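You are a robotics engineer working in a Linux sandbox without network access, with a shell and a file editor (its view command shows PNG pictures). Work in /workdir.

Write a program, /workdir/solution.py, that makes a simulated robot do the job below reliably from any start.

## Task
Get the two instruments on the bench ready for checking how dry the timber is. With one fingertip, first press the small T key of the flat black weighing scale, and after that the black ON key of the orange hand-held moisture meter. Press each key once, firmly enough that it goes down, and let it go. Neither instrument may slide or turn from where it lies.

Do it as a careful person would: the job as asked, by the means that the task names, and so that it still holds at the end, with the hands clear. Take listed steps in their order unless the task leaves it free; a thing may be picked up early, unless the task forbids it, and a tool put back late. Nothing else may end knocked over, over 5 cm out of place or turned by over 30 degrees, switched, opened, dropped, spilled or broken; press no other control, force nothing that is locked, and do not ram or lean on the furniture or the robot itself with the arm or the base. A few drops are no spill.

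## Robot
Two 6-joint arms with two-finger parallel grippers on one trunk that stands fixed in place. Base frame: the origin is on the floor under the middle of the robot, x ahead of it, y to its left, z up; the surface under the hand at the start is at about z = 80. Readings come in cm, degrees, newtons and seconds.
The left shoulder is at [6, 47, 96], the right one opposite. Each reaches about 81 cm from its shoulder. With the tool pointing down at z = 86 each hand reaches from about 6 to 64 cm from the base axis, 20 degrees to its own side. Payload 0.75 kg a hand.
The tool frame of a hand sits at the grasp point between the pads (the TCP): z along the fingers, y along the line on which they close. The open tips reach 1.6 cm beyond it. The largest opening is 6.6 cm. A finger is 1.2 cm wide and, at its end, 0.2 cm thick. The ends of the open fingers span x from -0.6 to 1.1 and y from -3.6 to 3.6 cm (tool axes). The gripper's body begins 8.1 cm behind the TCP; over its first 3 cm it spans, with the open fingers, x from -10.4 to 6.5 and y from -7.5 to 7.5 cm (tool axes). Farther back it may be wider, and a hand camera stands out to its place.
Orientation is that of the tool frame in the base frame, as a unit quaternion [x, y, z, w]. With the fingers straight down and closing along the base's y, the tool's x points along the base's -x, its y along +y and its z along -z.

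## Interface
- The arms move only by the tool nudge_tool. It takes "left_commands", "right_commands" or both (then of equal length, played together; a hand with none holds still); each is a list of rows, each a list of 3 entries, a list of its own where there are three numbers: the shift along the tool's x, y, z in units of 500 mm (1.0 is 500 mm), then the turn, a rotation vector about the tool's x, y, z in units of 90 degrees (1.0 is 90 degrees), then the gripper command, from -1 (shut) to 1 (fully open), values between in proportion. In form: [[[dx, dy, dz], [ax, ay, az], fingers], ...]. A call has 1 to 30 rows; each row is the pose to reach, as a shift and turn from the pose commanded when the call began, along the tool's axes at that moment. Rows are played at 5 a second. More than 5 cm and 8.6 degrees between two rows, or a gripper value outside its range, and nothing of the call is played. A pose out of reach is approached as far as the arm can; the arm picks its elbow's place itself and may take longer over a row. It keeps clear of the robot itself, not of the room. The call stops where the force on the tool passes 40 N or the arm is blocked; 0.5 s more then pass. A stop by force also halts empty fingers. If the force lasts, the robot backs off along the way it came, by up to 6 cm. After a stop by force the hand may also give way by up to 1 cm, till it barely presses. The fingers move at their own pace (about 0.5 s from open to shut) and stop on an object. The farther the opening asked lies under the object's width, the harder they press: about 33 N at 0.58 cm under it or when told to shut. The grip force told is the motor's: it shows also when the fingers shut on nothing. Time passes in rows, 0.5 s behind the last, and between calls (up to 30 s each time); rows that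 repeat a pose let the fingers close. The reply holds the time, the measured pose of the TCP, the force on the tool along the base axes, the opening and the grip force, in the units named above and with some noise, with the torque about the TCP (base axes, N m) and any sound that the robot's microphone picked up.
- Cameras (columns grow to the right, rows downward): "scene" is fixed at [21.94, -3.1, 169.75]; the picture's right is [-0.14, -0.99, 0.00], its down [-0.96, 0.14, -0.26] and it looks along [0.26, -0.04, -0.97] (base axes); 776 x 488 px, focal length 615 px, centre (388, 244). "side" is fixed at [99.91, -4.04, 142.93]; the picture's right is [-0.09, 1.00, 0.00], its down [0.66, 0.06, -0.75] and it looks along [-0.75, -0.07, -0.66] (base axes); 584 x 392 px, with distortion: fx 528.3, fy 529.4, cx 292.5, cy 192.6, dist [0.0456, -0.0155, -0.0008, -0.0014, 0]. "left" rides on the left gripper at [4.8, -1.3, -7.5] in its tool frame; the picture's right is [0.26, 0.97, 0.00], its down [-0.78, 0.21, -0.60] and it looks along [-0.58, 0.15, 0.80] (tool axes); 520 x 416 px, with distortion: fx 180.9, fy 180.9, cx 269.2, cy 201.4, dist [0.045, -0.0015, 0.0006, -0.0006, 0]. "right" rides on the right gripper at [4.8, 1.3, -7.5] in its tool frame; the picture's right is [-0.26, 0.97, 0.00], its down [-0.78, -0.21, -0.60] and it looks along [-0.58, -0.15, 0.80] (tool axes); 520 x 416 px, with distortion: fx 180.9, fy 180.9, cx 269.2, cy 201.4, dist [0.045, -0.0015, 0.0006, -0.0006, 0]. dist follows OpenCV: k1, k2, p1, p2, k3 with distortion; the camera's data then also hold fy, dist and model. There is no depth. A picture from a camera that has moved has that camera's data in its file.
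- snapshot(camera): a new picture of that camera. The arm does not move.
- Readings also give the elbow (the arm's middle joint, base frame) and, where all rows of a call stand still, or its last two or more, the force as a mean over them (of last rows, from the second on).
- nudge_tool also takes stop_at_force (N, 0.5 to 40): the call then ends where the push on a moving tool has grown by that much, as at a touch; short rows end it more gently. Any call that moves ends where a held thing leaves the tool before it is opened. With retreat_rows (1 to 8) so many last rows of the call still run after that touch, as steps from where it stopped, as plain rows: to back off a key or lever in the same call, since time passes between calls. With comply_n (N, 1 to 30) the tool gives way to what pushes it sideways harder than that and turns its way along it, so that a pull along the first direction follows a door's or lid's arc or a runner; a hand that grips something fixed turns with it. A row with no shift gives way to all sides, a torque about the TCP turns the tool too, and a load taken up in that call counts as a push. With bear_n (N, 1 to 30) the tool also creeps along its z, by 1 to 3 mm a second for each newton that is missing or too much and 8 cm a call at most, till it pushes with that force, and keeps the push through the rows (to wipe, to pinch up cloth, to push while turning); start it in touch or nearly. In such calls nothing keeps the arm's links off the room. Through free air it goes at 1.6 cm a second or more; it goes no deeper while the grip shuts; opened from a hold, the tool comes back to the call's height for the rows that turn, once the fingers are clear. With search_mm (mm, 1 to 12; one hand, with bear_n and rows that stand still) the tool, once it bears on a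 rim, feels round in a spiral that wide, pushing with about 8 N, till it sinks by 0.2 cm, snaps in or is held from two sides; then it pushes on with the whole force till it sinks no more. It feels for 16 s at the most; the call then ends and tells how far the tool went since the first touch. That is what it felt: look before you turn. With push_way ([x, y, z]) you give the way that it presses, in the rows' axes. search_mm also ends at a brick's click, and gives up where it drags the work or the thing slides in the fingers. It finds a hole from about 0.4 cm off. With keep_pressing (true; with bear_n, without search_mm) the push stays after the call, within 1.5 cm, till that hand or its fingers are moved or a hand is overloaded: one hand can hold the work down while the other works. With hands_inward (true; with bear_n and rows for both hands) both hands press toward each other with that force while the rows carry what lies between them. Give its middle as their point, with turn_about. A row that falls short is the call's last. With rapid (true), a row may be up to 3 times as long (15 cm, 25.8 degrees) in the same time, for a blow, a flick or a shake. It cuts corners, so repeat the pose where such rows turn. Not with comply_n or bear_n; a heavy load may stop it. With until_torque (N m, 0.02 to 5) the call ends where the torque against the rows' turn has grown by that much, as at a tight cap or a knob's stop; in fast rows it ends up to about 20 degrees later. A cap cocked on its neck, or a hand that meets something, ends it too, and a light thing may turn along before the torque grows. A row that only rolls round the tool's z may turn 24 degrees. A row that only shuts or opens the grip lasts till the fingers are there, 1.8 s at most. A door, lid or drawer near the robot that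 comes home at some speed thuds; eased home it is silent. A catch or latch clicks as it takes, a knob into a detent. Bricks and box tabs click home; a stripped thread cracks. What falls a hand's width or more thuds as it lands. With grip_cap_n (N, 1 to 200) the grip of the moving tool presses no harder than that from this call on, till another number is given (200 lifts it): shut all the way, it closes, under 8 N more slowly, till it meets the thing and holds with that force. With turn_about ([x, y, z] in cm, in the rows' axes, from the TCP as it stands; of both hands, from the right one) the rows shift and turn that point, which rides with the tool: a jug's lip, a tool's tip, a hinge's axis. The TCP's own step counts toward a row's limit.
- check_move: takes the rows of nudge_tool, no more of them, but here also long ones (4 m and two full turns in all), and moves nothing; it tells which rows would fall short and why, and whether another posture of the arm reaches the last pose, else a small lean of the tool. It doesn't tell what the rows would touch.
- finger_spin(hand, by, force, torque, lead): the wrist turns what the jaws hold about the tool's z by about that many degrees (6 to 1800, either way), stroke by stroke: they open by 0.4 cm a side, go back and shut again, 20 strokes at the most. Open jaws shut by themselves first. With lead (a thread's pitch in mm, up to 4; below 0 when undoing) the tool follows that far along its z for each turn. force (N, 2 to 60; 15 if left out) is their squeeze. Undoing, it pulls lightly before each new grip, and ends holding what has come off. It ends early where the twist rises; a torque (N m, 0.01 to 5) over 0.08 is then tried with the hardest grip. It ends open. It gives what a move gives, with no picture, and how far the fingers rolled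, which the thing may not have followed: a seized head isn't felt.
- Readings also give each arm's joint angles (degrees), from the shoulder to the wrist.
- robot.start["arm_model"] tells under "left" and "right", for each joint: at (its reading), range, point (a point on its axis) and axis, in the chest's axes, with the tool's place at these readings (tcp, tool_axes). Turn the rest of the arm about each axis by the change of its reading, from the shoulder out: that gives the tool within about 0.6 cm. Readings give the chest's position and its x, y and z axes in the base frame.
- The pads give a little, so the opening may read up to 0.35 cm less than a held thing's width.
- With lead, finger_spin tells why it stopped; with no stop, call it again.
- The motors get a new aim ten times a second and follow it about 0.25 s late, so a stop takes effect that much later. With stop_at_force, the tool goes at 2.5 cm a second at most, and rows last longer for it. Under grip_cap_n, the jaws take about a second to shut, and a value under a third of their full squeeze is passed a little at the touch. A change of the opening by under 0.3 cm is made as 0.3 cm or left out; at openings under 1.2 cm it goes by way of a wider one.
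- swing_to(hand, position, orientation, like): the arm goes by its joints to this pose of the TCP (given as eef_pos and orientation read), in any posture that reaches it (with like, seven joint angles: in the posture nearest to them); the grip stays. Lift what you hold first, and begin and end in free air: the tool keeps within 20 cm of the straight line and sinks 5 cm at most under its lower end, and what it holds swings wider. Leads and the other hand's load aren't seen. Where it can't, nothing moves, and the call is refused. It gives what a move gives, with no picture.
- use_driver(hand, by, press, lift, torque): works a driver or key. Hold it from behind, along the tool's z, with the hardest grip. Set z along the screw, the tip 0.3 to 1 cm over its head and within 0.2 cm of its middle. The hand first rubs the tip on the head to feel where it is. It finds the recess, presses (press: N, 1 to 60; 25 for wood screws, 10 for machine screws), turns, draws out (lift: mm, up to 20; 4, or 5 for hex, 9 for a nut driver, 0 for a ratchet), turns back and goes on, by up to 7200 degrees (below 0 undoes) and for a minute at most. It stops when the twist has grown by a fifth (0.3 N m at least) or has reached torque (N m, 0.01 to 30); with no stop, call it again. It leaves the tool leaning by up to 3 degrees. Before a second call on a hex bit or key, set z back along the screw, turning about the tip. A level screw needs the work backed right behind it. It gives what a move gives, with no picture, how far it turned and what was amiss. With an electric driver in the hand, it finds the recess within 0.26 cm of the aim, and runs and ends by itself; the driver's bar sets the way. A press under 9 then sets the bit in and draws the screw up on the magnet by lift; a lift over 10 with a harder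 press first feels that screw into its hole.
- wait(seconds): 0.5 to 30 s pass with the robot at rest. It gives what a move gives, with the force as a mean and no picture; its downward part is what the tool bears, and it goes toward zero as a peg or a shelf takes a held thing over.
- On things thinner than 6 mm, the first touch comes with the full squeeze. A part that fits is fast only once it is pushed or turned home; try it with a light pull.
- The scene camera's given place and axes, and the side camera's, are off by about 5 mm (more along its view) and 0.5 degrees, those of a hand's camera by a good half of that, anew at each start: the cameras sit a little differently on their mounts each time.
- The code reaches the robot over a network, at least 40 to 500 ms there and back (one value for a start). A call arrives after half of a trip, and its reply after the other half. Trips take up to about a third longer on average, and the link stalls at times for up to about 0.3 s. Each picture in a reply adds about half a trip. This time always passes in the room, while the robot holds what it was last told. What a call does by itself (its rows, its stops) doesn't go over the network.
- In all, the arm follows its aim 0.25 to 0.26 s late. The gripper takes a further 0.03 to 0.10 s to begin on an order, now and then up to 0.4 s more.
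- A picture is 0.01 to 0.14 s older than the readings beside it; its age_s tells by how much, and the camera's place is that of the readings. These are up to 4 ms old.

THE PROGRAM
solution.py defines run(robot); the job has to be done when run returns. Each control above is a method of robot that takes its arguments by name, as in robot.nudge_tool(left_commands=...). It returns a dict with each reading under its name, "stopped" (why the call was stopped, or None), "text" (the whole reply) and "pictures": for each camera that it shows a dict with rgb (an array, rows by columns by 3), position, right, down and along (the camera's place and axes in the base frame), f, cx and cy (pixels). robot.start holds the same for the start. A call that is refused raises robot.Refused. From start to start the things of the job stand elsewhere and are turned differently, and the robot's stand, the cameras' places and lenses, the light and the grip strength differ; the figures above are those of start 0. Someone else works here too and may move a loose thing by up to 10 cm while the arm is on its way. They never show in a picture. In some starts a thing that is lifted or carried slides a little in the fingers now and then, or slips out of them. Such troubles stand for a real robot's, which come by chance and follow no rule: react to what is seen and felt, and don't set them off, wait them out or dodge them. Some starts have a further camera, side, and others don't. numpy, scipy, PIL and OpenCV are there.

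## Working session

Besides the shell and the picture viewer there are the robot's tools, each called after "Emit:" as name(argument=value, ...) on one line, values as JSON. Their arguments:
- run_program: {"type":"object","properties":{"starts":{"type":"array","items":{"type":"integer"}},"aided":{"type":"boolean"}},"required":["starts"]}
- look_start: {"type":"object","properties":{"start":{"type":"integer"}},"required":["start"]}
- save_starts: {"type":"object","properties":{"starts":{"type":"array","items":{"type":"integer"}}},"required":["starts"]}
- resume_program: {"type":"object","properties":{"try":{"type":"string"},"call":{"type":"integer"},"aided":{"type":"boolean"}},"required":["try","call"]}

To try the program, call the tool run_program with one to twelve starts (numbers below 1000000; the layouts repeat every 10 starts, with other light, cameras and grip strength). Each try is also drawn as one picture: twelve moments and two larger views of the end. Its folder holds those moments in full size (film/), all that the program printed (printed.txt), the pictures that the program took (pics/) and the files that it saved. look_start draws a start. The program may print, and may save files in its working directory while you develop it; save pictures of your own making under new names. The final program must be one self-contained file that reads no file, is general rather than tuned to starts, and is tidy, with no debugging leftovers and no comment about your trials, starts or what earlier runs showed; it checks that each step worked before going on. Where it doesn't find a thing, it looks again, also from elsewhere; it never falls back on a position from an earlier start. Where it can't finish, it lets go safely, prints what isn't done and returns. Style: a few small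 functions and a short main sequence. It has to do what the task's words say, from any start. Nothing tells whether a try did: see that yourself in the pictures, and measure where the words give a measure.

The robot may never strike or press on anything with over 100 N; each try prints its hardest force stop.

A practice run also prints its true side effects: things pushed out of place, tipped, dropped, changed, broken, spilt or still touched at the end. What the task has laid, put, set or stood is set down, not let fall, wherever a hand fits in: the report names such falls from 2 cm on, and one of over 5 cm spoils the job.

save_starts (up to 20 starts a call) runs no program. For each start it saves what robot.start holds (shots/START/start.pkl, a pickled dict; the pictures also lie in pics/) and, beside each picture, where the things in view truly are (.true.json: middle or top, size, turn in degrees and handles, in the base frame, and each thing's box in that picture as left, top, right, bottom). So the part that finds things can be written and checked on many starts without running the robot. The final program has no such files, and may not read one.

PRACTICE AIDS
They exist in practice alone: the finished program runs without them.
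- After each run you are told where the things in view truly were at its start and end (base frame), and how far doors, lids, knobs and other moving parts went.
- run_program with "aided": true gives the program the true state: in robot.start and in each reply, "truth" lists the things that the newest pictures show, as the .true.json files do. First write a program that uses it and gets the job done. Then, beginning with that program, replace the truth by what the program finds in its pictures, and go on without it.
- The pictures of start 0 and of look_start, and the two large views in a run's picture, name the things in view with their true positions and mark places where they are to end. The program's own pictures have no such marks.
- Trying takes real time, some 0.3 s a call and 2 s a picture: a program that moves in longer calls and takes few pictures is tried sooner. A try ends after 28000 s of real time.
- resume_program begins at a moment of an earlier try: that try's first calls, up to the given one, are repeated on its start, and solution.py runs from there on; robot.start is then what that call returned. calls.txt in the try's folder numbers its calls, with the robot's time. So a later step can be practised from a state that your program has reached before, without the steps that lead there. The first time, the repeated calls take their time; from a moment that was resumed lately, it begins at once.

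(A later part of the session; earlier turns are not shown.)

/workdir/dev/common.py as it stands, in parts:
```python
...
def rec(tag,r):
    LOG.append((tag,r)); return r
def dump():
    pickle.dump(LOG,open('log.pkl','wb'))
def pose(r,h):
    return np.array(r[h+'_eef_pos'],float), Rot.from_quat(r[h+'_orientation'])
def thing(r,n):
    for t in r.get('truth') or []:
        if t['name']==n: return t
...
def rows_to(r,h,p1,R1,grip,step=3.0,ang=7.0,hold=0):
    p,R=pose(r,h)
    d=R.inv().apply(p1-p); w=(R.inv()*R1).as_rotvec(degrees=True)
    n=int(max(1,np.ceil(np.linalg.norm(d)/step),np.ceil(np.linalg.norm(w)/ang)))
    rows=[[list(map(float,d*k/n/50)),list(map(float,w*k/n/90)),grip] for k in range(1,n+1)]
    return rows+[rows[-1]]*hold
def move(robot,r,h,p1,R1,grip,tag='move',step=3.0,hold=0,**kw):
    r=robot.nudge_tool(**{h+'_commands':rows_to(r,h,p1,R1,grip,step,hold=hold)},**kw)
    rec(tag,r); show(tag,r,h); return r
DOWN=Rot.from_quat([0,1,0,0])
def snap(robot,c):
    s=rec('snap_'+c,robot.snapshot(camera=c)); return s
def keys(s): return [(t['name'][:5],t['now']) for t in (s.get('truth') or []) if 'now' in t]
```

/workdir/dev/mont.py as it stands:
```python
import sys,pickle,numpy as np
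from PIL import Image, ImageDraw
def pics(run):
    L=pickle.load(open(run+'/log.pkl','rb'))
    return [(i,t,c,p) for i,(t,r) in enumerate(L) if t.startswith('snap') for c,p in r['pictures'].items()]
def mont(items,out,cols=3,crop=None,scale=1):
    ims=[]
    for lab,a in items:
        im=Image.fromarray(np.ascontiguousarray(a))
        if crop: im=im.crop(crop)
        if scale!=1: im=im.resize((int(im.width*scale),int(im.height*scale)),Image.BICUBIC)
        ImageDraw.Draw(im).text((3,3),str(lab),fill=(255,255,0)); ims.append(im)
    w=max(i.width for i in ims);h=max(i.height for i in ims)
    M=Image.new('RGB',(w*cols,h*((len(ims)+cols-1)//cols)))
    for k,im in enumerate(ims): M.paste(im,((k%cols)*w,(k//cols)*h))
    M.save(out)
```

View /workdir/m.png

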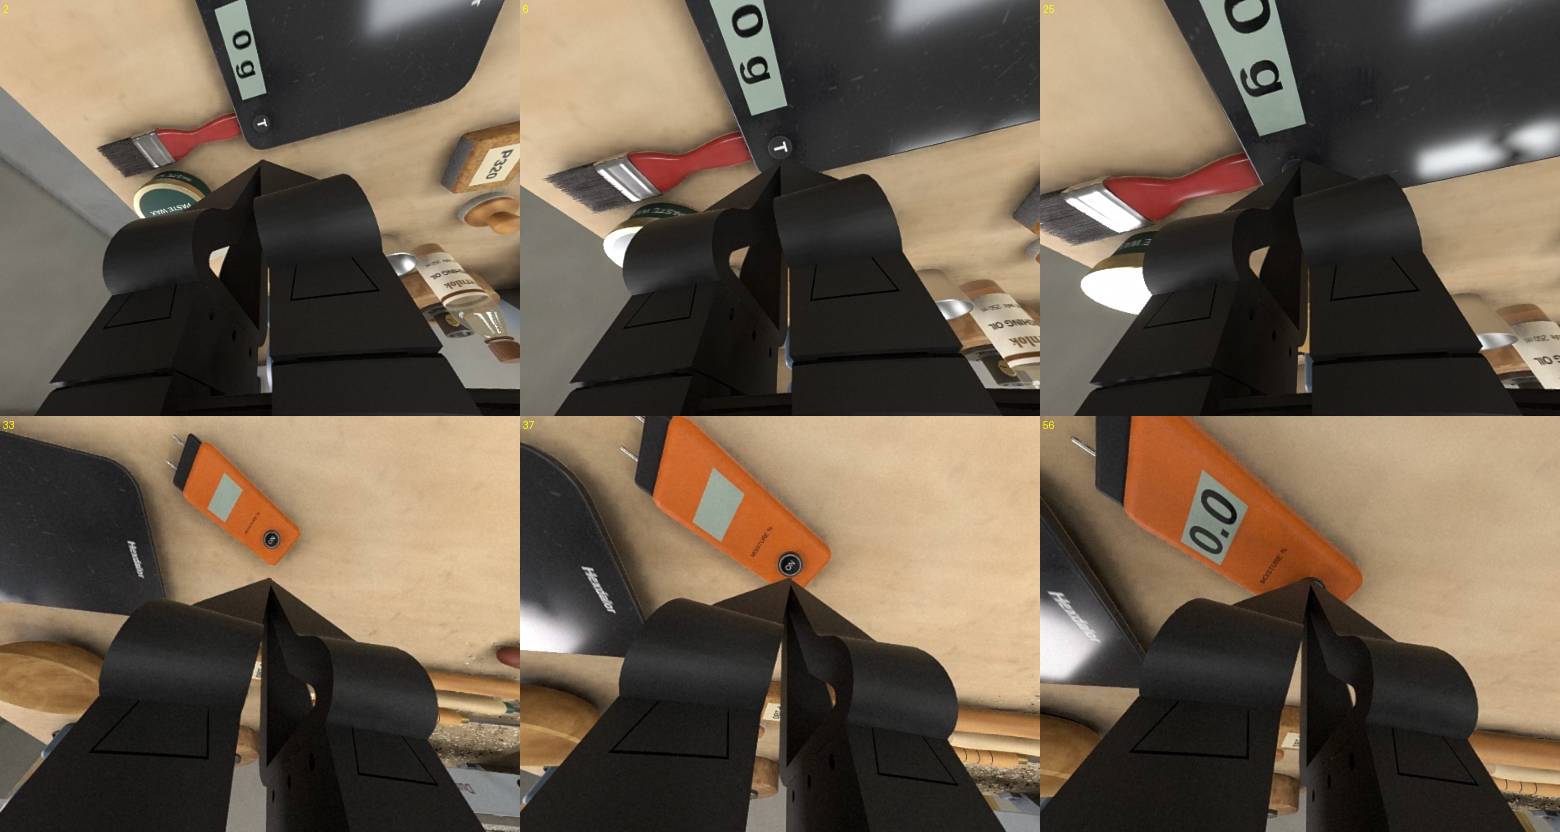

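```bash
cd /workdir; grep -il sound runs/003_start0/printed.txt; cat > dev/geo.py <<'E'
import pickle,json,glob,numpy as np,cv2
def project(cam,P):
    P=np.asarray(P,float)
    R=np.array([cam['right'],cam['down'],cam['along']]);c=(P-cam['position'])@R.T
    x,y=c[...,0]/c[...,2],c[...,1]/c[...,2]
    if 'dist' in cam:
        k1,k2,p1,p2,k3=cam['dist'];r2=x*x+y*y;g=1+k1*r2+k2*r2**2+k3*r2**3
        x,y=x*g+2*p1*x*y+p2*(r2+2*x*x),y*g+p1*(r2+2*y*y)+2*p2*x*y
    return np.stack([cam['cx']+cam['f']*x,cam['cy']+cam.get('fy',cam['f'])*y],-1)
def truth(s):
    th={}
    for f in glob.glob(f'shots/{s}/pics/*.true.json'):
        for t in json.load(open(f))['things']: th[t['name']]=t
    return th
def rect(cam,o,yaw,z,xr,yr,res):
    xs=np.arange(xr[0],xr[1],res);ys=np.arange(yr[1],yr[0],-res)
    X,Y=np.meshgrid(xs,ys);c,s=np.cos(np.radians(yaw)),np.sin(np.radians(yaw))
    P=np.stack([o[0]+c*X-s*Y,o[1]+s*X+c*Y,np.full_like(X,z)],-1)
    uv=project(cam,P).astype(np.float32)
    return cv2.remap(cam['rgb'],uv[...,0],uv[...,1],cv2.INTER_CUBIC)
E
python3 - <<'E'
import sys; sys.path.insert(0,'dev')
from geo import *
from PIL import Image
out=[]
for name,key,z,xr,yr,ids in (('kitchen scale','kitchen scale tare button',81.8,(-16,5),(-4,21),[1,2,3,5,6,7,9,16,17,19,11,13,15]),('moisture meter','meter power button',82.2,(-4,13),(-4,4),[0,1,2,5,6,7,9,16,17,19])):
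    ims=[]
    for s in ids:
        d=pickle.load(open(f'shots/{s}/start.pkl','rb'));th=truth(s)
        ims.append(rect(d['pictures']['scene'],th[key]['centre'],th[name]['yaw'],z,xr,yr,0.025))
    ref=cv2.cvtColor(ims[0],cv2.COLOR_RGB2GRAY).astype(np.float32);al=[]
    for im in ims:
        g=cv2.cvtColor(im,cv2.COLOR_RGB2GRAY).astype(np.float32)
        (dx,dy),_=cv2.phaseCorrelate(cv2.GaussianBlur(ref,(0,0),3),cv2.GaussianBlur(g,(0,0),3),cv2.createHanningWindow(ref.shape[::-1],cv2.CV_32F))
        W=np.float32([[1,0,dx],[0,1,dy]])
        try:
            cc,W=cv2.findTransformECC(cv2.GaussianBlur(ref,(0,0),10),cv2.GaussianBlur(g,(0,0),10),np.float32([[1,0,0],[0,1,0]]),cv2.MOTION_EUCLIDEAN)
            cc,W=cv2.findTransformECC(ref,g,W,cv2.MOTION_AFFINE)
        except Exception as e: continue
        print(round(cc,3),np.round(W.ravel(),3))
        if cc>0.9: al.append(cv2.warpAffine(im,W,ref.shape[::-1],flags=cv2.WARP_INVERSE_MAP|cv2.INTER_LINEAR,borderMode=cv2.BORDER_REPLICATE))
    m=np.median(al,0).astype(np.uint8);out.append(m);np.save('dev/tpl_'+name.split()[1],m)
M=np.zeros((1000,840+680,3),np.uint8);M[:out[0].shape[0],:840]=out[0][:,:840];M[:out[1].shape[0],840:]=out[1][:,:680]
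Image.fromarray(M).save('m.png')
E
```

```text
1.0 [ 1.  0. -0. -0.  1.  0.]
0.865 [ 9.9300e-01 -1.0000e-02  6.8500e+00 -6.0000e-03  9.9000e-01  4.2791e+01]
0.913 [ 1.0010e+00  1.4000e-02 -3.2552e+01 -2.6000e-02  9.9700e-01  3.7944e+01]
0.875 [ 9.9000e-01  1.1000e-02 -2.8387e+01 -1.0000e-02  9.8500e-01  5.1155e+01]
0.852 [ 1.0100e+00 -1.9000e-02  7.2540e+00 -3.0000e-03  1.0020e+00  5.8056e+01]
0.917 [ 1.0040e+00  7.0000e-03 -6.8746e+01 -1.5000e-02  1.0040e+00  1.6222e+01]
0.875 [ 9.9400e-01 -2.0000e-03  2.5330e+00 -7.0000e-03  9.9100e-01 -2.8322e+01]
0.87 [ 9.9200e-01  1.5000e-02 -6.4167e+01 -2.2000e-02  9.8900e-01 -3.0230e+00]
0.843 [ 9.8700e-01 -4.0000e-03 -2.2327e+01 -1.2000e-02  9.8900e-01  3.7658e+01]
0.934 [ 9.9200e-01  1.6000e-02 -4.7146e+01 -2.0000e-02  9.9000e-01 -2.8631e+01]
0.805 [ 9.930e-01 -4.000e-03  6.920e-01  2.000e-03  9.920e-01  3.521e+01]
0.876 [ 9.9600e-01 -1.2000e-02  1.5166e+01 -1.2000e-02  9.9800e-01  2.0200e+00]
0.847 [ 9.9000e-01  1.7000e-02 -1.9869e+01 -3.0000e-02  9.9400e-01  3.2965e+01]
1.0 [ 1. -0.  0.  0.  1. -0.]
0.826 [ 9.8800e-01 -2.1000e-02  2.7310e+01  3.4000e-02  9.5600e-01  1.7134e+01]
0.691 [ 1.005 -0.05  -5.307  0.054  0.968 -7.293]
0.824 [ 9.7700e-01 -1.6000e-02 -1.9081e+01  6.3000e-02  9.3600e-01  3.2850e+01]
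0.882 [ 9.9300e-01  4.3000e-02 -1.6331e+01  6.0000e-03  9.7800e-01  3.9189e+01]
0.417 [ 1.05800e+00  2.68000e-01 -1.64943e+02  3.00000e-03  9.43000e-01
 -3.86800e+01]
0.808 [ 9.810e-01  5.900e-02 -4.455e+00 -2.000e-03  1.035e+00  6.705e+00]
0.559 [  1.036   0.057 -28.016   0.058   1.03   11.9  ]
```

View /workdir/m.png

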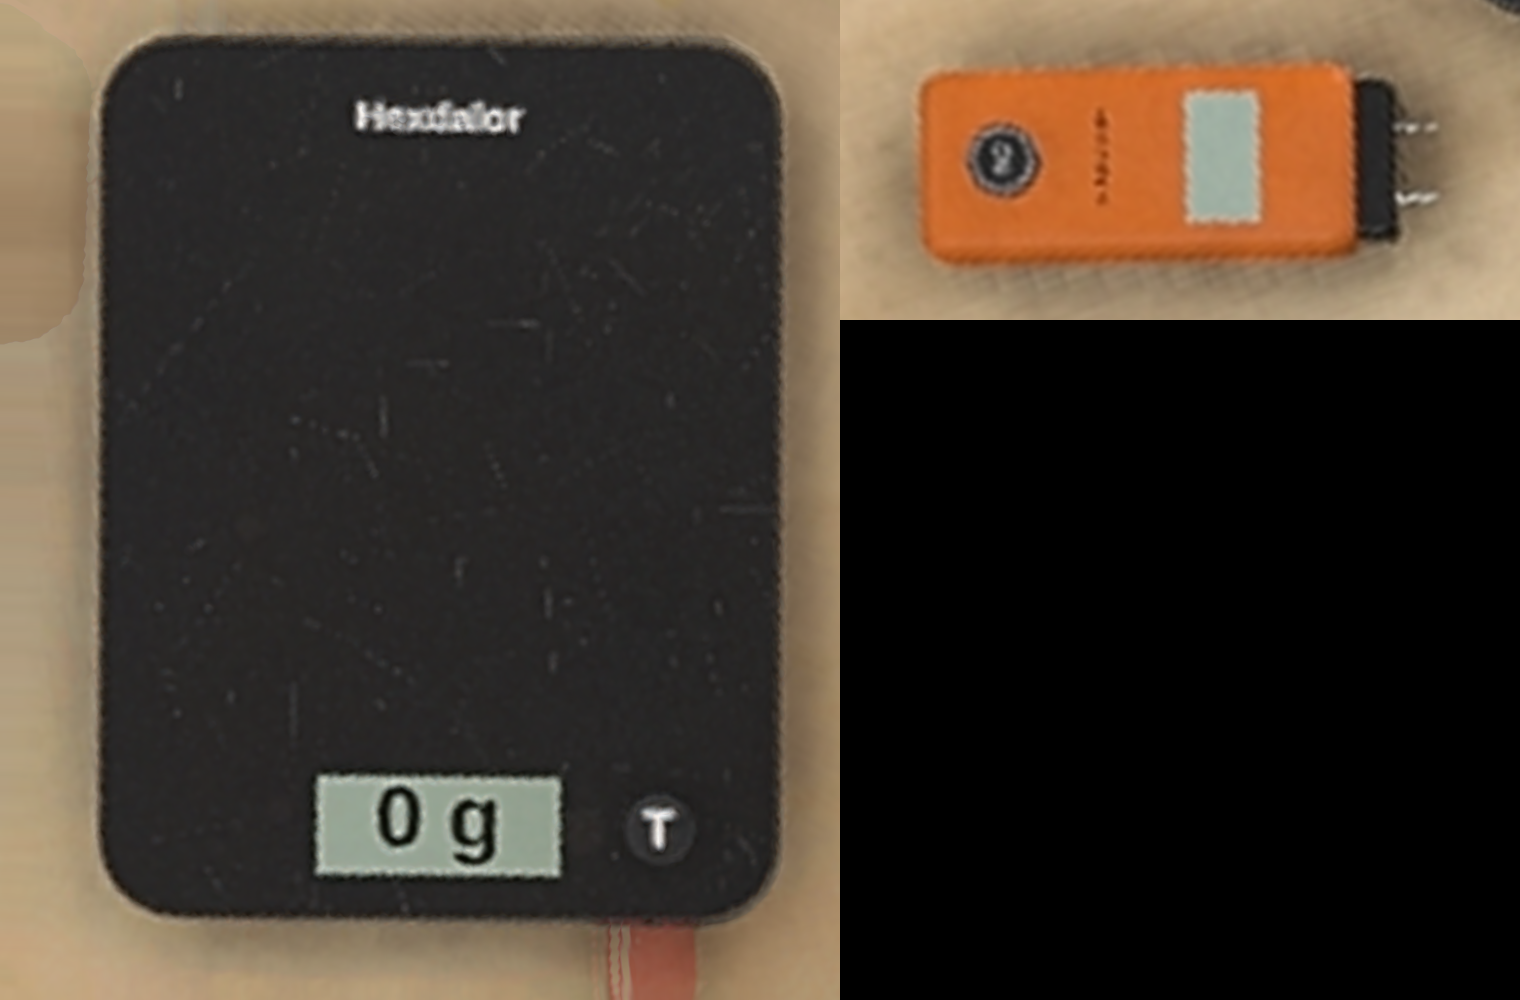

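```bash
cd /workdir; cat >> dev/common.py <<'E'
SH={'left':np.array([6,47,96.]),'right':np.array([6,-47,96.])}
SG={'left':-1,'right':1}
def tipoff(h): return np.array([0,-SG[h]*3.45,1.6])
def lean(h,key,wmax=57.0):
    d=key-SH[h];r=np.hypot(*d[:2]);u=np.array([d[0]/r,d[1]/r,0]);Z=np.array([0,0,1.])
    for deg in range(15,60):
        a=np.radians(deg);z=u*np.sin(a)-Z*np.cos(a);y=SG[h]*(u*np.cos(a)+Z*np.sin(a))
        R=Rot.from_matrix(np.stack([np.cross(y,z),y,z],1))
        if np.linalg.norm(key-R.apply(tipoff(h)+[0,0,20])-SH[h])<wmax: break
    return deg,u,R
def park(robot,r):
    rows={h:rows_to(r,h,np.array([30,-45*SG[h],106.]),DOWN,1.0,4.0) for h in SH}
    n=max(map(len,rows.values()))
    r=robot.nudge_tool(**{h+'_commands':v+[v[-1]]*(n-len(v)) for h,v in rows.items()})
    return rec('park',r)
def shift(robot,r,h,d,tag,n=1,hold=2,**kw):
    p,R=pose(r,h);d=R.inv().apply(d)/50
    rows=[[list(map(float,d*k/n)),[0,0,0],1.0] for k in range(1,n+1)]
    r=robot.nudge_tool(**{h+'_commands':rows+[rows[-1]]*hold},**kw); return rec(tag,r)
E
cat > dev/e2.py <<'E'
def run(robot):
    r=rec('start',robot.start)
    r=park(robot,r); s=snap(robot,'scene')
    N=('kitchen scale tare button','meter power button')
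    K=[np.array(thing(s,n)['handles'][0]) for n in N]
    h=min(SH,key=lambda h:max(lean(h,k)[0] for k in K))
    for n,key in zip(N,K):
        deg,u,R=lean(h,key);print(h,n,key,deg)
        t=R.apply(tipoff(h))
        for z,back in ((12,4),(7,1),(4,0),(2.5,0),(1.2,0),(0.7,0)):
            r=move(robot,r,h,key+[0,0,z]-back*u-t,R,1.0,'z%.1f'%z,hold=1); s=snap(robot,h)
            k2=thing(s,n)
            if k2: key=np.array(k2['handles'][0])
        F0=None
        for i in range(14):
            r=shift(robot,r,h,[0,0,-0.2],'step')
            p,Rm=pose(r,h);e=p+Rm.apply(tipoff(h))-key;F=np.array(r[h+'_mean force']);v=np.cross([0,0,1],u)
            print('  step',i,'tip r,t,z',np.round([e@u,e@v,e[2]],2),'F',np.round([F@u,F@v,F[2]],1),keys(r),r['stopped'])
            if i==1: F0=F[2]
            if F0 is not None and F[2]>F0+10: break
        snap(robot,h)
        p,Rm=pose(r,h)
        r=shift(robot,r,h,[0,0,3]-u,'up',2,0)
        r=move(robot,r,h,key+[0,0,12]-4*u-t,R,1.0,'up'); snap(robot,h)
    r=park(robot,r)
    snap(robot,'scene')
    dump()
E
cat dev/common.py dev/e2.py > solution.py
```

```text
(no output)
```

Emit:
run_program(starts=[0,8,5], aided=true)

```text
start 0: the program ran to its end; ended at 57 s after 60 calls; force stops 0; side effects: none; picture: runs/004_start0/film.png
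truly, at the start (base frame, cm): kitchen scale tare button middle [56.5, -23.6, 81.9], slid to -0.0 (shut 0.0, open 0.2); meter power button middle [46.0, 8.2, 82.3], slid to -0.0 (shut 0.0, open 0.2); kitchen scale middle [51.0, -15.0, 80.9], turned 0.0 degrees; moisture meter middle [44.0, 4.6, 81.1], turned -119.0 degrees; paint brush middle [56.5, -34.0, 80.7], turned -88.0 degrees; medium sanding block middle [67.9, 10.0, 81.3], turned -5.0 degrees; coarse sanding block middle [67.5, 18.5, 81.3], turned -3.0 degrees; wax tin lid middle [64.0, -38.0, 83.2], turned -90.0 degrees; wax tin middle [64.0, -38.0, 81.7], turned -90.0 degrees; fine sanding block middle [68.3, 1.5, 81.3], turned -1.0 degrees; oak bowl middle [73.0, -22.0, 82.9], turned -90.0 degrees
truly, at the end (base frame, cm): kitchen scale tare button middle [56.5, -23.6, 81.9], slid to -0.0 (shut 0.0, open 0.2); meter power button middle [45.2, 7.1, 82.3], slid to -0.0 (shut 0.0, open 0.2); kitchen scale middle [51.0, -15.0, 80.9], turned 0.0 degrees; moisture meter middle [43.3, 3.4, 81.1], turned -118.0 degrees; paint brush middle [56.5, -34.0, 80.7], turned -88.0 degrees; wax tin lid middle [64.0, -38.0, 83.2], turned -90.0 degrees; parting tool middle [58.2, 67.0, 81.7], turned 89.0 degrees; wax tin middle [64.0, -38.0, 81.7], turned -90.0 degrees; bowl gouge middle [65.8, 54.0, 81.7], turned 91.0 degrees
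truly, parts that move: kitchen scale tare button slides from 0 (shut) to 2 (open) mm: -0 at the start, -0 to 2 on the way, -0 at the end; meter power button slides from 0 (shut) to 2 (open) mm: -0 at the start, -0 to 1.5 on the way, -0 at the end
25.6 [ 55.23 -24.23  95.96] [0.535, 0.836, 0.103, 0.067] F [2.2, 0.1, -5.9] w 6.6 stop None [] [('kitch', -0.0), ('meter', -0.0)]
right meter power button [46.   8.2 82.4] 41
z12.0 t 28.7 [44.7   6.04 99.75] [0.285, 0.889, 0.338, 0.122] F [-12.4, -18.8, -3.0] w 6.6 stop None [] [('kitch', -0.0), ('meter', -0.0)]
z7.0 t 30.1 [46.17  8.97 93.1 ] [0.288, 0.891, 0.335, 0.107] F [-15.9, -20.0, -0.4] w 6.6 stop None [] [('kitch', -0.0), ('meter', -0.0)]
z4.0 t 31.3 [46.85  9.41 89.89] [0.288, 0.891, 0.333, 0.108] F [-12.6, -16.5, 2.0] w 6.6 stop None [] [('kitch', -0.0), ('meter', -0.0)]
z2.5 t 32.4 [47.13  9.61 88.69] [0.29, 0.889, 0.337, 0.11] F [1.7, 2.3, 4.3] w 6.6 stop None [] [('kitch', -0.0), ('meter', -0.0)]
z1.2 t 33.4 [47.06  9.5  87.14] [0.289, 0.89, 0.335, 0.111] F [3.7, 3.9, 4.7] w 6.6 stop None [] [('kitch', -0.0), ('meter', -0.0)]
z0.7 t 34.4 [46.91  9.39 86.58] [0.291, 0.891, 0.332, 0.109] F [2.9, 4.1, 5.7] w 6.6 stop None [] [('kitch', -0.0), ('meter', -0.0)]
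  step 0 tip r,t,z [-0.06 -0.04  0.5 ] F [ 4.1 -0.5  4.9] [('kitch', -0.0), ('meter', -0.0)] None
  step 1 tip r,t,z [-0.08 -0.06  0.18] F [-1.8  0.1  4.6] [('kitch', -0.0), ('meter', -0.0)] None
  step 2 tip r,t,z [-0.06 -0.04 -0.01] F [-1.2 -0.4  4.8] [('kitch', -0.0), ('meter', -0.0)] None
  step 3 tip r,t,z [-0.08 -0.03 -0.1 ] F [ 5.3 -0.4  5. ] [('kitch', -0.0), ('meter', -0.0)] None
  step 4 tip r,t,z [-0.09 -0.05 -0.19] F [ 4.9 -0.3  5.2] [('kitch', -0.0), ('meter', -0.0)] None
  step 5 tip r,t,z [-0.07 -0.04 -0.5 ] F [1.6 0.4 5. ] [('kitch', -0.0), ('meter', -0.0)] None
  step 6 tip r,t,z [-0.05 -0.05 -0.56] F [1.1 0.3 5.4] [('kitch', -0.0), ('meter', -0.0)] None
  step 7 tip r,t,z [ 0.03 -0.03 -0.58] F [ 4.5 -0.4  6.3] [('kitch', -0.0), ('meter', -0.0)] None
  step 8 tip r,t,z [ 0.06 -0.03 -0.69] F [-4.6 -0.4  6.8] [('kitch', -0.0), ('meter', 0.11)] None
  step 9 tip r,t,z [ 0.12 -0.04 -0.74] F [-2.   0.1  6.6] [('kitch', -0.0), ('meter', 0.15)] None
  step 10 tip r,t,z [ 0.09 -0.01 -0.78] F [-14.5   0.6   7. ] [('kitch', -0.0), ('meter', 0.15)] None
  step 11 tip r,t,z [ 0.1   0.   -0.79] F [-21.1   0.4   8.7] [('kitch', -0.0), ('meter', 0.15)] None
  step 12 tip r,t,z [ 0.17  0.01 -0.77] F [-22.5   0.5   9.9] [('kitch', -0.0), ('meter', 0.15)] None
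  step 13 tip r,t,z [ 0.27 -0.   -0.78] F [-21.8   0.7  10.5] [('kitch', -0.0), ('meter', 0.15)] None
up t 53.5 [44.62  6.15 96.99] [0.294, 0.893, 0.324, 0.107] F [15.9, 21.3, 0.0] w 6.6 stop None [] [('kitch', -0.0), ('meter', -0.0)]

start 8: the program ran to its end; ended at 74 s after 59 calls; force stops 0; side effects: none; picture: runs/004_start8/film.png
truly, at the start (base frame, cm): kitchen scale tare button middle [35.7, -16.2, 81.9], slid to -0.0 (shut 0.0, open 0.2); meter power button middle [34.0, 18.2, 82.3], slid to -0.0 (shut 0.0, open 0.2); kitchen scale middle [32.9, -6.4, 80.9], turned -17.0 degrees; moisture meter middle [35.4, 22.1, 81.1], turned 71.0 degrees; paint brush middle [51.5, -24.0, 80.7], turned -88.0 degrees; wax tin lid middle [59.0, -28.0, 83.2], turned -90.0 degrees; wax tin middle [59.0, -28.0, 81.7], turned -90.0 degrees; oak bowl middle [68.0, -12.0, 82.9], turned -90.0 degrees; medium sanding block middle [62.9, 20.0, 81.3], turned -5.0 degrees; fine sanding block middle [63.3, 11.5, 81.3], turned -1.0 degrees; coarse sanding block middle [62.5, 28.5, 81.3], turned -3.0 degrees
truly, at the end (base frame, cm): kitchen scale tare button middle [35.7, -16.2, 81.9], slid to -0.0 (shut 0.0, open 0.2); meter power button middle [33.6, 18.6, 82.3], slid to -0.0 (shut 0.0, open 0.2); kitchen scale middle [32.9, -6.4, 80.9], turned -17.0 degrees; moisture meter middle [35.1, 22.4, 81.1], turned 68.0 degrees; paint brush middle [51.5, -24.0, 80.7], turned -88.0 degrees; wax tin lid middle [59.0, -28.0, 83.2], turned -90.0 degrees; wax tin middle [59.0, -28.0, 81.7], turned -90.0 degrees; bowl gouge middle [60.9, 64.0, 81.7], turned 91.0 degrees; coarse sanding block middle [62.5, 28.5, 81.3], turned -3.0 degrees
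truly, parts that move: kitchen scale tare button slides from 0 (shut) to 2 (open) mm: -0 at the start, -0 to 2 on the way, -0 at the end; meter power button slides from 0 (shut) to 2 (open) mm: -0 at the start, -0 to 1.5 on the way, -0 at the end
 0.3   0.04 -0.23] F [-3.   0.7  9.2] [('kitch', 0.19), ('meter', -0.0)] None
  step 10 tip r,t,z [ 0.31  0.02 -0.25] F [-13.9   0.3  10.5] [('kitch', 0.19), ('meter', -0.0)] None
  step 11 tip r,t,z [ 0.36  0.02 -0.24] F [-0.8 -0.3 11.5] [('kitch', 0.19), ('meter', -0.0)] None
  step 12 tip r,t,z [ 0.41  0.04 -0.24] F [-10.8   0.   12.6] [('kitch', 0.2), ('meter', -0.0)] None
  step 13 tip r,t,z [ 0.47  0.05 -0.24] F [-16.9  -0.3  14. ] [('kitch', 0.2), ('meter', -0.0)] None
up t 40.9 [ 34.44 -13.55  96.12] [-0.202, 0.904, -0.367, 0.081] F [12.5, -25.4, -0.6] w 6.6 stop None [] [('kitch', -0.0), ('meter', -0.0)]
left meter power button [34.  18.2 82.4] 15
z12.0 t 44.6 [33.25 18.95 97.56] [-0.373, 0.917, -0.133, 0.046] F [10.6, -13.0, -0.3] w 6.6 stop None [] [('kitch', -0.0), ('meter', -0.0)]
z7.0 t 46.8 [35.15 17.3  92.66] [-0.372, 0.918, -0.128, 0.052] F [-6.1, 7.9, 2.0] w 6.6 stop None [] [('kitch', -0.0), ('meter', -0.0)]
z4.0 t 48.6 [36.03 16.21 88.67] [-0.373, 0.919, -0.116, 0.05] F [-9.2, 11.8, 0.7] w 6.6 stop None [] [('kitch', -0.0), ('meter', -0.0)]
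z2.5 t 50.3 [36.46 15.6  87.88] [-0.375, 0.917, -0.128, 0.052] F [2.6, -1.6, 6.1] w 6.6 stop None [] [('kitch', -0.0), ('meter', -0.0)]
z1.2 t 52.0 [36.03 16.04 86.04] [-0.372, 0.919, -0.122, 0.049] F [3.1, -3.0, 7.3] w 6.6 stop None [] [('kitch', -0.0), ('meter', -0.0)]
z0.7 t 53.7 [35.94 16.12 85.55] [-0.372, 0.919, -0.121, 0.049] F [2.5, -2.7, 7.6] w 6.6 stop None [] [('kitch', -0.0), ('meter', -0.0)]
  step 0 tip r,t,z [-0.05 -0.02  0.49] F [4.2 0.1 6.6] [('kitch', -0.0), ('meter', -0.0)] None
  step 1 tip r,t,z [ 0.   -0.04  0.32] F [ 3.8 -0.2  6.7] [('kitch', -0.0), ('meter', -0.0)] None
  step 2 tip r,t,z [-0.05 -0.04  0.15] F [ 4.2 -0.3  7.2] [('kitch', -0.0), ('meter', -0.0)] None
  step 3 tip r,t,z [-0.05 -0.04  0.02] F [ 4.1 -0.5  7. ] [('kitch', -0.0), ('meter', -0.0)] None
  step 4 tip r,t,z [-0.02 -0.02 -0.11] F [ 3.5 -0.4  9.1] [('kitch', -0.0), ('meter', 0.08)] None
  step 5 tip r,t,z [ 0.04 -0.06 -0.18] F [ 3.4 -0.5 10.7] [('kitch', -0.0), ('meter', 0.15)] None
  step 6 tip r,t,z [ 0.15 -0.05 -0.18] F [ 2.9 -0.3 14.7] [('kitch', -0.0), ('meter', 0.15)] None
  step 7 tip r,t,z [ 0.19 -0.05 -0.19] F [ 0.8 -0.5 16.3] [('kitch', -0.0), ('meter', 0.15)] None
  step 8 tip r,t,z [ 0.31 -0.05 -0.2 ] F [ 3.1 -0.2 20.8] [('kitch', -0.0), ('meter', 0.15)] None
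up t 70.4 [32.92 19.26 96.33] [-0.375, 0.919, -0.113, 0.046] F [-0.2, 0.7, -10.5] w 6.6 stop None [] [('kitch', -0.0), ('meter', -0.0)]

start 5: the program ran to its end; ended at 59 s after 55 calls; force stops 0; side effects: none; picture: runs/004_start5/film.png
truly, at the start (base frame, cm): kitchen scale tare button middle [33.7, -3.8, 81.9], slid to -0.0 (shut 0.0, open 0.2); meter power button middle [38.3, 15.3, 82.3], slid to -0.0 (shut 0.0, open 0.2); kitchen scale middle [43.8, -2.4, 80.9], turned -115.0 degrees; moisture meter middle [37.0, 19.2, 81.1], turned 109.0 degrees; paint brush middle [51.5, -29.0, 80.7], turned -88.0 degrees; wax tin lid middle [59.0, -33.0, 83.2], turned -90.0 degrees; wax tin middle [59.0, -33.0, 81.7], turned -90.0 degrees; oak bowl middle [68.0, -17.0, 82.9], turned -90.0 degrees; fine sanding block middle [63.3, 6.5, 81.3], turned -1.0 degrees; medium sanding block middle [62.9, 15.0, 81.3], turned -5.0 degrees; coarse sanding block middle [62.5, 23.5, 81.3], turned -3.0 degrees
truly, at the end (base frame, cm): kitchen scale tare button middle [33.7, -3.8, 81.9], slid to -0.0 (shut 0.0, open 0.2); meter power button middle [37.6, 15.9, 82.3], slid to -0.0 (shut 0.0, open 0.2); kitchen scale middle [43.8, -2.4, 80.9], turned -115.0 degrees; moisture meter middle [36.3, 19.9, 81.1], turned 108.0 degrees; paint brush middle [51.5, -29.0, 80.7], turned -88.0 degrees; wax tin lid middle [59.0, -33.0, 83.2], turned -90.0 degrees; wax tin middle [59.0, -33.0, 81.7], turned -90.0 degrees; bowl gouge middle [60.8, 59.0, 81.7], turned 91.0 degrees; parting tool middle [53.1, 72.0, 81.7], turned 89.0 degrees
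truly, parts that move: kitchen scale tare button slides from 0 (shut) to 2 (open) mm: -0 at the start, -0 to 2 on the way, -0 at the end; meter power button slides from 0 (shut) to 2 (open) mm: -0 at the start, -0 to 1.5 on the way, -0 at the end
er', -0.0)] None
  step 5 tip r,t,z [-0.09 -0.11 -0.29] F [-3.   0.8  6.3] [('kitch', 0.2), ('meter', -0.0)] None
  step 6 tip r,t,z [-0.08 -0.12 -0.28] F [-0.8  0.8  8. ] [('kitch', 0.2), ('meter', -0.0)] None
  step 7 tip r,t,z [-0.06 -0.11 -0.29] F [-0.4  0.7  9.9] [('kitch', 0.2), ('meter', -0.0)] None
  step 8 tip r,t,z [-0.02 -0.11 -0.3 ] F [11.3  0.4 16.5] [('kitch', 0.2), ('meter', -0.0)] None
up t 29.7 [32.99 -2.59 95.74] [-0.243, 0.963, -0.116, 0.029] F [1.2, -4.0, -6.5] w 6.6 stop None [] [('kitch', -0.0), ('meter', -0.0)]
left meter power button [38.3 15.3 82.4] 15
z12.0 t 32.4 [37.54 15.71 97.47] [-0.384, 0.913, -0.13, 0.044] F [12.1, -13.2, 1.3] w 6.6 stop None [] [('kitch', -0.0), ('meter', -0.0)]
z7.0 t 34.2 [39.49 14.38 93.21] [-0.382, 0.913, -0.132, 0.054] F [-9.6, 10.0, -0.7] w 6.6 stop None [] [('kitch', -0.0), ('meter', -0.0)]
z4.0 t 35.8 [40.56 13.36 88.91] [-0.388, 0.912, -0.122, 0.05] F [-10.2, 11.7, 1.4] w 6.6 stop None [] [('kitch', -0.0), ('meter', -0.0)]
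z2.5 t 37.2 [40.68 12.96 87.76] [-0.384, 0.913, -0.126, 0.055] F [2.1, -2.1, 5.3] w 6.6 stop None [] [('kitch', -0.0), ('meter', -0.0)]
z1.2 t 38.5 [40.43 13.18 86.  ] [-0.382, 0.915, -0.118, 0.051] F [2.2, -1.0, 5.5] w 6.6 stop None [] [('kitch', -0.0), ('meter', -0.0)]
z0.7 t 40.0 [40.38 13.24 85.54] [-0.381, 0.915, -0.12, 0.052] F [2.1, -2.0, 6.5] w 6.6 stop None [] [('kitch', -0.0), ('meter', -0.0)]
  step 0 tip r,t,z [0.02 0.01 0.56] F [2.4 0.8 6.1] [('kitch', -0.0), ('meter', -0.0)] None
  step 1 tip r,t,z [-0.05 -0.    0.33] F [2.7 0.9 5.9] [('kitch', -0.0), ('meter', -0.0)] None
  step 2 tip r,t,z [-0.04 -0.03  0.  ] F [-0.8  0.7  5.5] [('kitch', -0.0), ('meter', -0.0)] None
  step 3 tip r,t,z [ 0.01 -0.04 -0.06] F [2.4 0.7 7.2] [('kitch', -0.0), ('meter', 0.02)] None
  step 4 tip r,t,z [ 0.03 -0.04 -0.13] F [1.4 0.4 7.8] [('kitch', -0.0), ('meter', 0.09)] None
  step 5 tip r,t,z [ 0.09 -0.05 -0.21] F [0.  0.8 9.4] [('kitch', -0.0), ('meter', 0.15)] None
  step 6 tip r,t,z [ 0.14 -0.06 -0.22] F [-3.3  0.6 11.5] [('kitch', -0.0), ('meter', 0.15)] None
  step 7 tip r,t,z [ 0.28 -0.06 -0.23] F [ 0.3  0.4 12.9] [('kitch', -0.0), ('meter', 0.15)] None
  step 8 tip r,t,z [ 0.36 -0.07 -0.22] F [ 0.4  0.7 15.2] [('kitch', -0.0), ('meter', 0.15)] None
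  step 9 tip r,t,z [ 0.46 -0.09 -0.23] F [ 0.3 -0.4 18.4] [('kitch', -0.0), ('meter', 0.15)] None
up t 56.4 [37.21 16.43 96.46] [-0.384, 0.915, -0.115, 0.048] F [1.1, 0.2, -8.0] w 6.6 stop None [] [('kitch', -0.0), ('meter', -0.0)]
```

```bash
cd /workdir; python3 - <<'E'
import pickle,numpy as np,sys
sys.path.insert(0,'dev')
from common import *
for s,h in ((0,'right'),(8,'left'),(5,'left')):
    L=pickle.load(open(f'runs/004_start{s}/log.pkl','rb'))
    last=None
    for i,(t,r) in enumerate(L):
        m=thing(r,'meter power button')
        if m and (m['centre'][:2]!=last):
            print(s,i,t,m['centre'],m['now'],r.get(h+'_eef_pos')); last=m['centre'][:2]
E
grep -h -A22 'tare button' runs/004_start0/printed.txt | grep -E 'step|button' | cut -c1-110
python3 -c "
import sys; sys.path.insert(0,'dev')
from mont import *
P=pics('runs/004_start0');Q=pics('runs/004_start8'); print([(i,c) for i,t,c,p in P])
mont([(P[k][0],P[k][3]['rgb']) for k in (1,3,7,9,11,15)]+[(Q[k][0],Q[k][3]['rgb']) for k in (1,4,12)],'m.png')
"
```

```text
0 0 start [46.0, 8.2, 82.3] -0.0 [35.88, -21.54, 105.51]
0 48 step [46.1, 8.2, 82.3] -0.0 [46.96, 9.44, 85.3]
0 49 step [46.1, 8.3, 82.2] 0.11 [46.98, 9.47, 85.19]
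0 54 step [46.1, 8.4, 82.1] 0.15 [47.04, 9.65, 85.11]
0 56 up [45.4, 7.3, 82.1] 0.15 [46.33, 8.61, 85.09]
0 57 up [45.2, 7.1, 82.3] -0.0 [44.62, 6.15, 96.99]
8 0 start [34.0, 18.2, 82.3] -0.0 [30.9, 17.38, 107.73]
8 49 step [34.1, 18.2, 82.2] 0.08 [35.99, 16.11, 84.74]
8 50 step [34.1, 18.1, 82.1] 0.15 [36.0, 16.04, 84.67]
8 51 step [34.2, 18.1, 82.1] 0.15 [36.08, 15.98, 84.69]
8 52 step [34.2, 18.0, 82.1] 0.15 [36.1, 15.96, 84.69]
8 53 step [34.3, 17.9, 82.1] 0.15 [36.18, 15.88, 84.69]
8 55 up [33.6, 18.6, 82.3] -0.0 [35.13, 16.9, 85.3]
5 0 start [38.3, 15.3, 82.3] -0.0 [29.79, 19.19, 110.71]
5 44 step [38.4, 15.3, 82.2] 0.09 [40.36, 13.2, 84.72]
5 45 step [38.4, 15.2, 82.1] 0.15 [40.39, 13.15, 84.64]
5 47 step [38.5, 15.1, 82.1] 0.15 [40.51, 13.03, 84.64]
5 48 step [38.6, 15.1, 82.1] 0.15 [40.56, 12.97, 84.66]
5 49 step [38.6, 15.0, 82.1] 0.15 [40.61, 12.9, 84.67]
5 51 up [37.6, 15.9, 82.3] -0.0 [39.59, 13.96, 84.75]
right kitchen scale tare button [ 56.5 -23.6  82.1] 15
  step 0 tip r,t,z [-0.02 -0.03  0.44] F [2.3 0.2 4.9] [('kitch', -0.0), ('meter', -0.0)] None
  step 1 tip r,t,z [-0.01 -0.03  0.18] F [-0.2  0.1  4.3] [('kitch', -0.0), ('meter', -0.0)] None
  step 2 tip r,t,z [ 0.03 -0.05  0.04] F [1.4 0.2 4.8] [('kitch', -0.0), ('meter', -0.0)] None
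  step 3 tip r,t,z [-0.07 -0.03 -0.13] F [4. 0. 5.] [('kitch', -0.0), ('meter', -0.0)] None
  step 4 tip r,t,z [-0.04 -0.03 -0.18] F [0.  0.2 6.1] [('kitch', 0.0), ('meter', -0.0)] None
  step 5 tip r,t,z [-0.01 -0.05 -0.28] F [ 3.5 -0.7  7. ] [('kitch', 0.08), ('meter', -0.0)] None
  step 6 tip r,t,z [ 0.01 -0.04 -0.36] F [ 2.7 -0.2  7.6] [('kitch', 0.14), ('meter', -0.0)] None
  step 7 tip r,t,z [ 0.04 -0.04 -0.42] F [ 1.6 -0.4  9.7] [('kitch', 0.2), ('meter', -0.0)] None
  step 8 tip r,t,z [ 0.05 -0.04 -0.43] F [-0.9 -0.3 10.5] [('kitch', 0.2), ('meter', -0.0)] None
  step 9 tip r,t,z [ 0.08 -0.04 -0.45] F [ 4.9 -0.1 15.2] [('kitch', 0.2), ('meter', -0.0)] None
right meter power button [46.   8.2 82.4] 41
[(2, 'scene'), (4, 'right'), (6, 'right'), (8, 'right'), (10, 'right'), (12, 'right'), (14, 'right'), (25, 'right'), (28, 'right'), (30, 'right'), (32, 'right'), (34, 'right'), (36, 'right'), (38, 'right'), (40, 'right'), (55, 'right'), (58, 'right'), (60, 'scene')]
```

View /workdir/m.png

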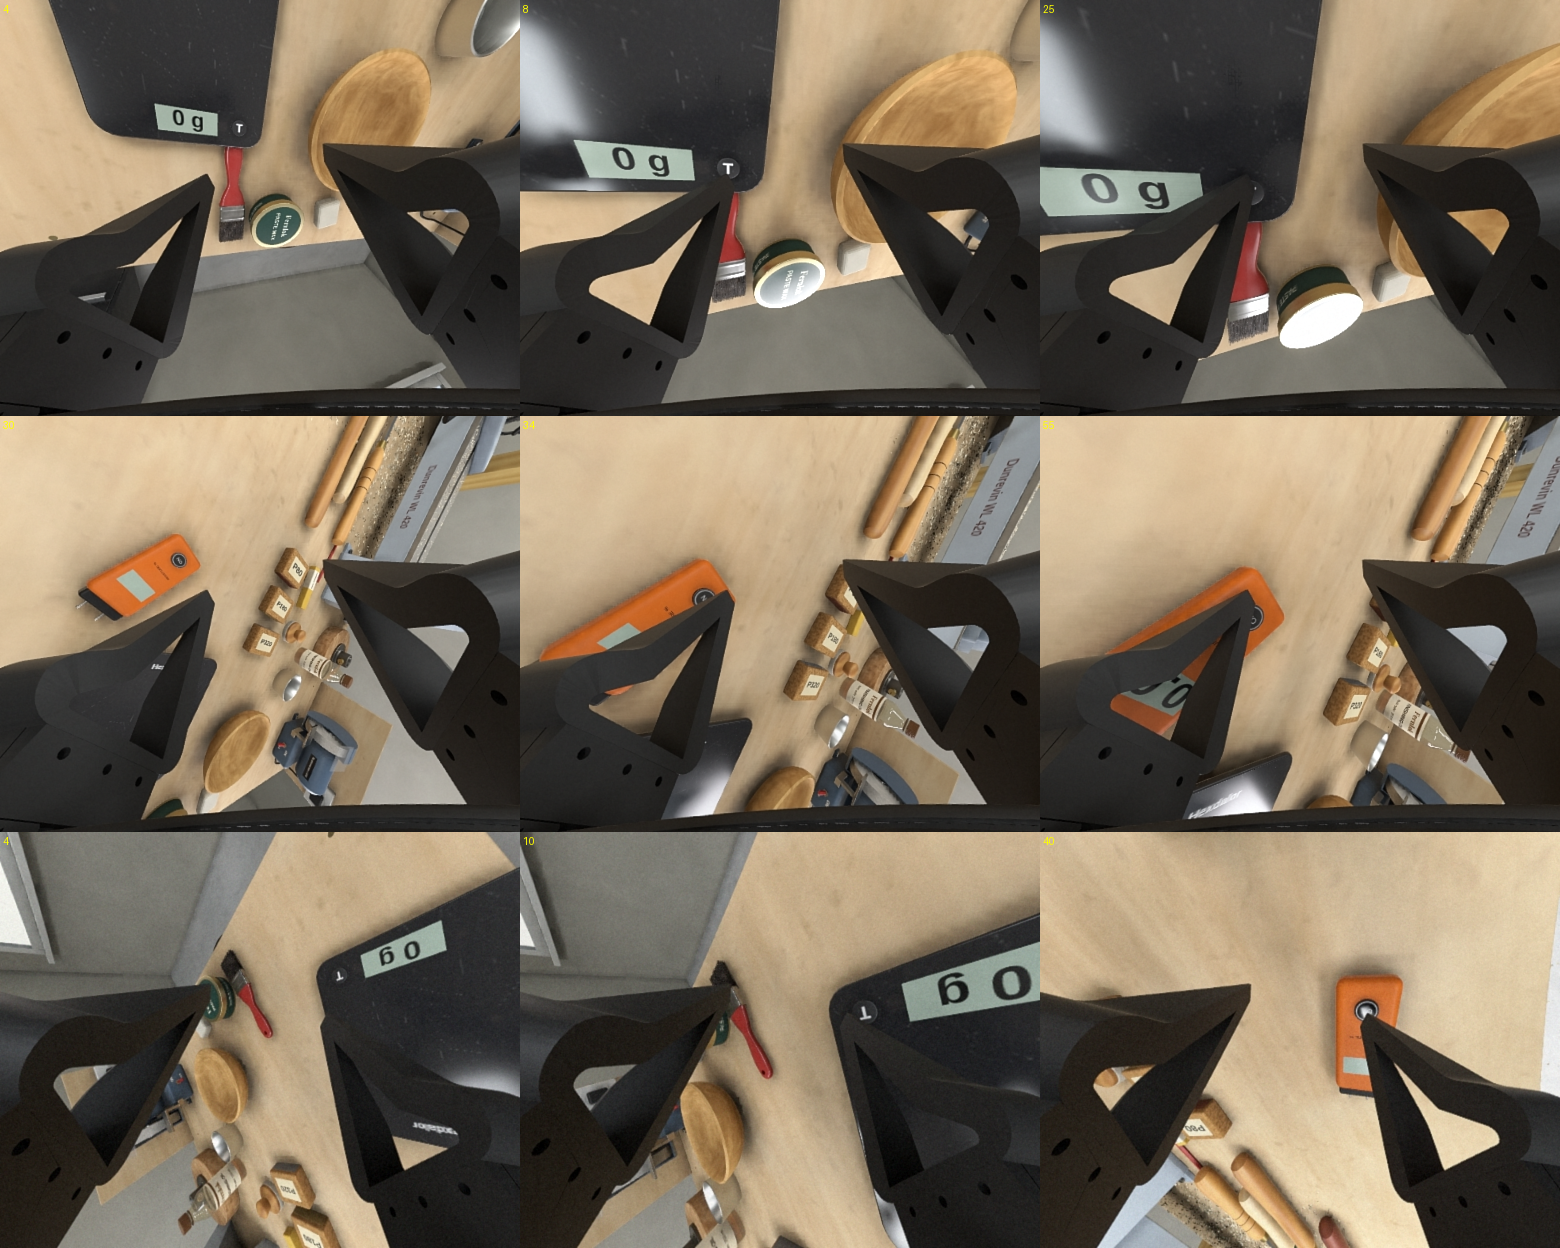

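```bash
cd /workdir; cat >> dev/common.py <<'E'
def swing(robot,r,h,drops,tag,**kw):
    p,R=pose(r,h);d=p+R.apply(tipoff(h))-SH[h];rad=np.hypot(*d[:2]);v=np.array([-d[1],d[0],0])/rad
    rows=[]
    for dz in drops:
        w=v*dz/rad
        rows.append([list(map(float,R.inv().apply(Rot.from_rotvec(w).apply(p-SH[h])+SH[h]-p)/50)),list(map(float,R.inv().apply(w)/(np.pi/2))),1.0])
    r=robot.nudge_tool(**{h+'_commands':rows},**kw); r['rows']=rows; return rec(tag,r)
E
cat > dev/e3.py <<'E'
def run(robot):
    out=open('steps.txt','w')
    r=rec('start',robot.start)
    r=park(robot,r); s=snap(robot,'scene')
    N=('kitchen scale tare button','meter power button')
    K=[np.array(thing(s,n)['handles'][0]) for n in N]
    h=min(SH,key=lambda h:max(lean(h,k)[0] for k in K))
    for n,key in zip(N,K):
        deg,u,R=lean(h,key);print(h,n,key,deg,file=out)
        t=R.apply(tipoff(h));v=np.cross([0,0,1],u)
        def line(tag):
            p,Rm=pose(r,h);e=p+Rm.apply(tipoff(h))-key;F=np.array(r.get(h+'_mean force',r[h+'_wrist_force']));m=thing(r,n)
            print(' ',tag,'tip',np.round([e@u,e@v,e[2]],2),'F',np.round([F@u,F@v,F[2]],1),m and (m['now'],m['centre'][:2]),r['stopped'] or '',[r[h+'_joint angles'][i] for i in (1,3,5)],file=out)
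            return F[2]
        for z,back in ((12,4),(7,1),(4,None),(3,None),(3,None)):
            k=(96-key[2])/np.hypot(*(key-SH[h])[:2])
            r=move(robot,r,h,key+[0,0,z]+(-back if back else k*z*0.9)*u-t,R,1.0,'z%.1f'%z,hold=1); s=snap(robot,h)
            k2=thing(s,n)
            if k2: key=np.array(k2['handles'][0])
        line('standoff')
        r=swing(robot,r,h,[1,2,2,2],'near');F0=line('near');snap(robot,h)
        tot=0
        for i in range(14):
            r=swing(robot,r,h,[0.25]*3,'step');tot+=0.25
            F=line('step%d'%i)
            if F>F0+7: break
        snap(robot,h)
        for i in range(5):
            r=swing(robot,r,h,[-0.5,-1,-1,-1],'back');line('back%d'%i)
        r=swing(robot,r,h,[-1,-2,-3],'back');line('clear')
        r=move(robot,r,h,key+[0,0,12]-4*u-t,R,1.0,'up'); snap(robot,h)
    r=park(robot,r)
    snap(robot,'scene')
    dump();out.close()
E
sed -i 's/rec(tag,r); show(tag,r,h); return r/return rec(tag,r)/' dev/common.py
cat dev/common.py dev/e3.py > solution.py
```

```text
(no output)
```

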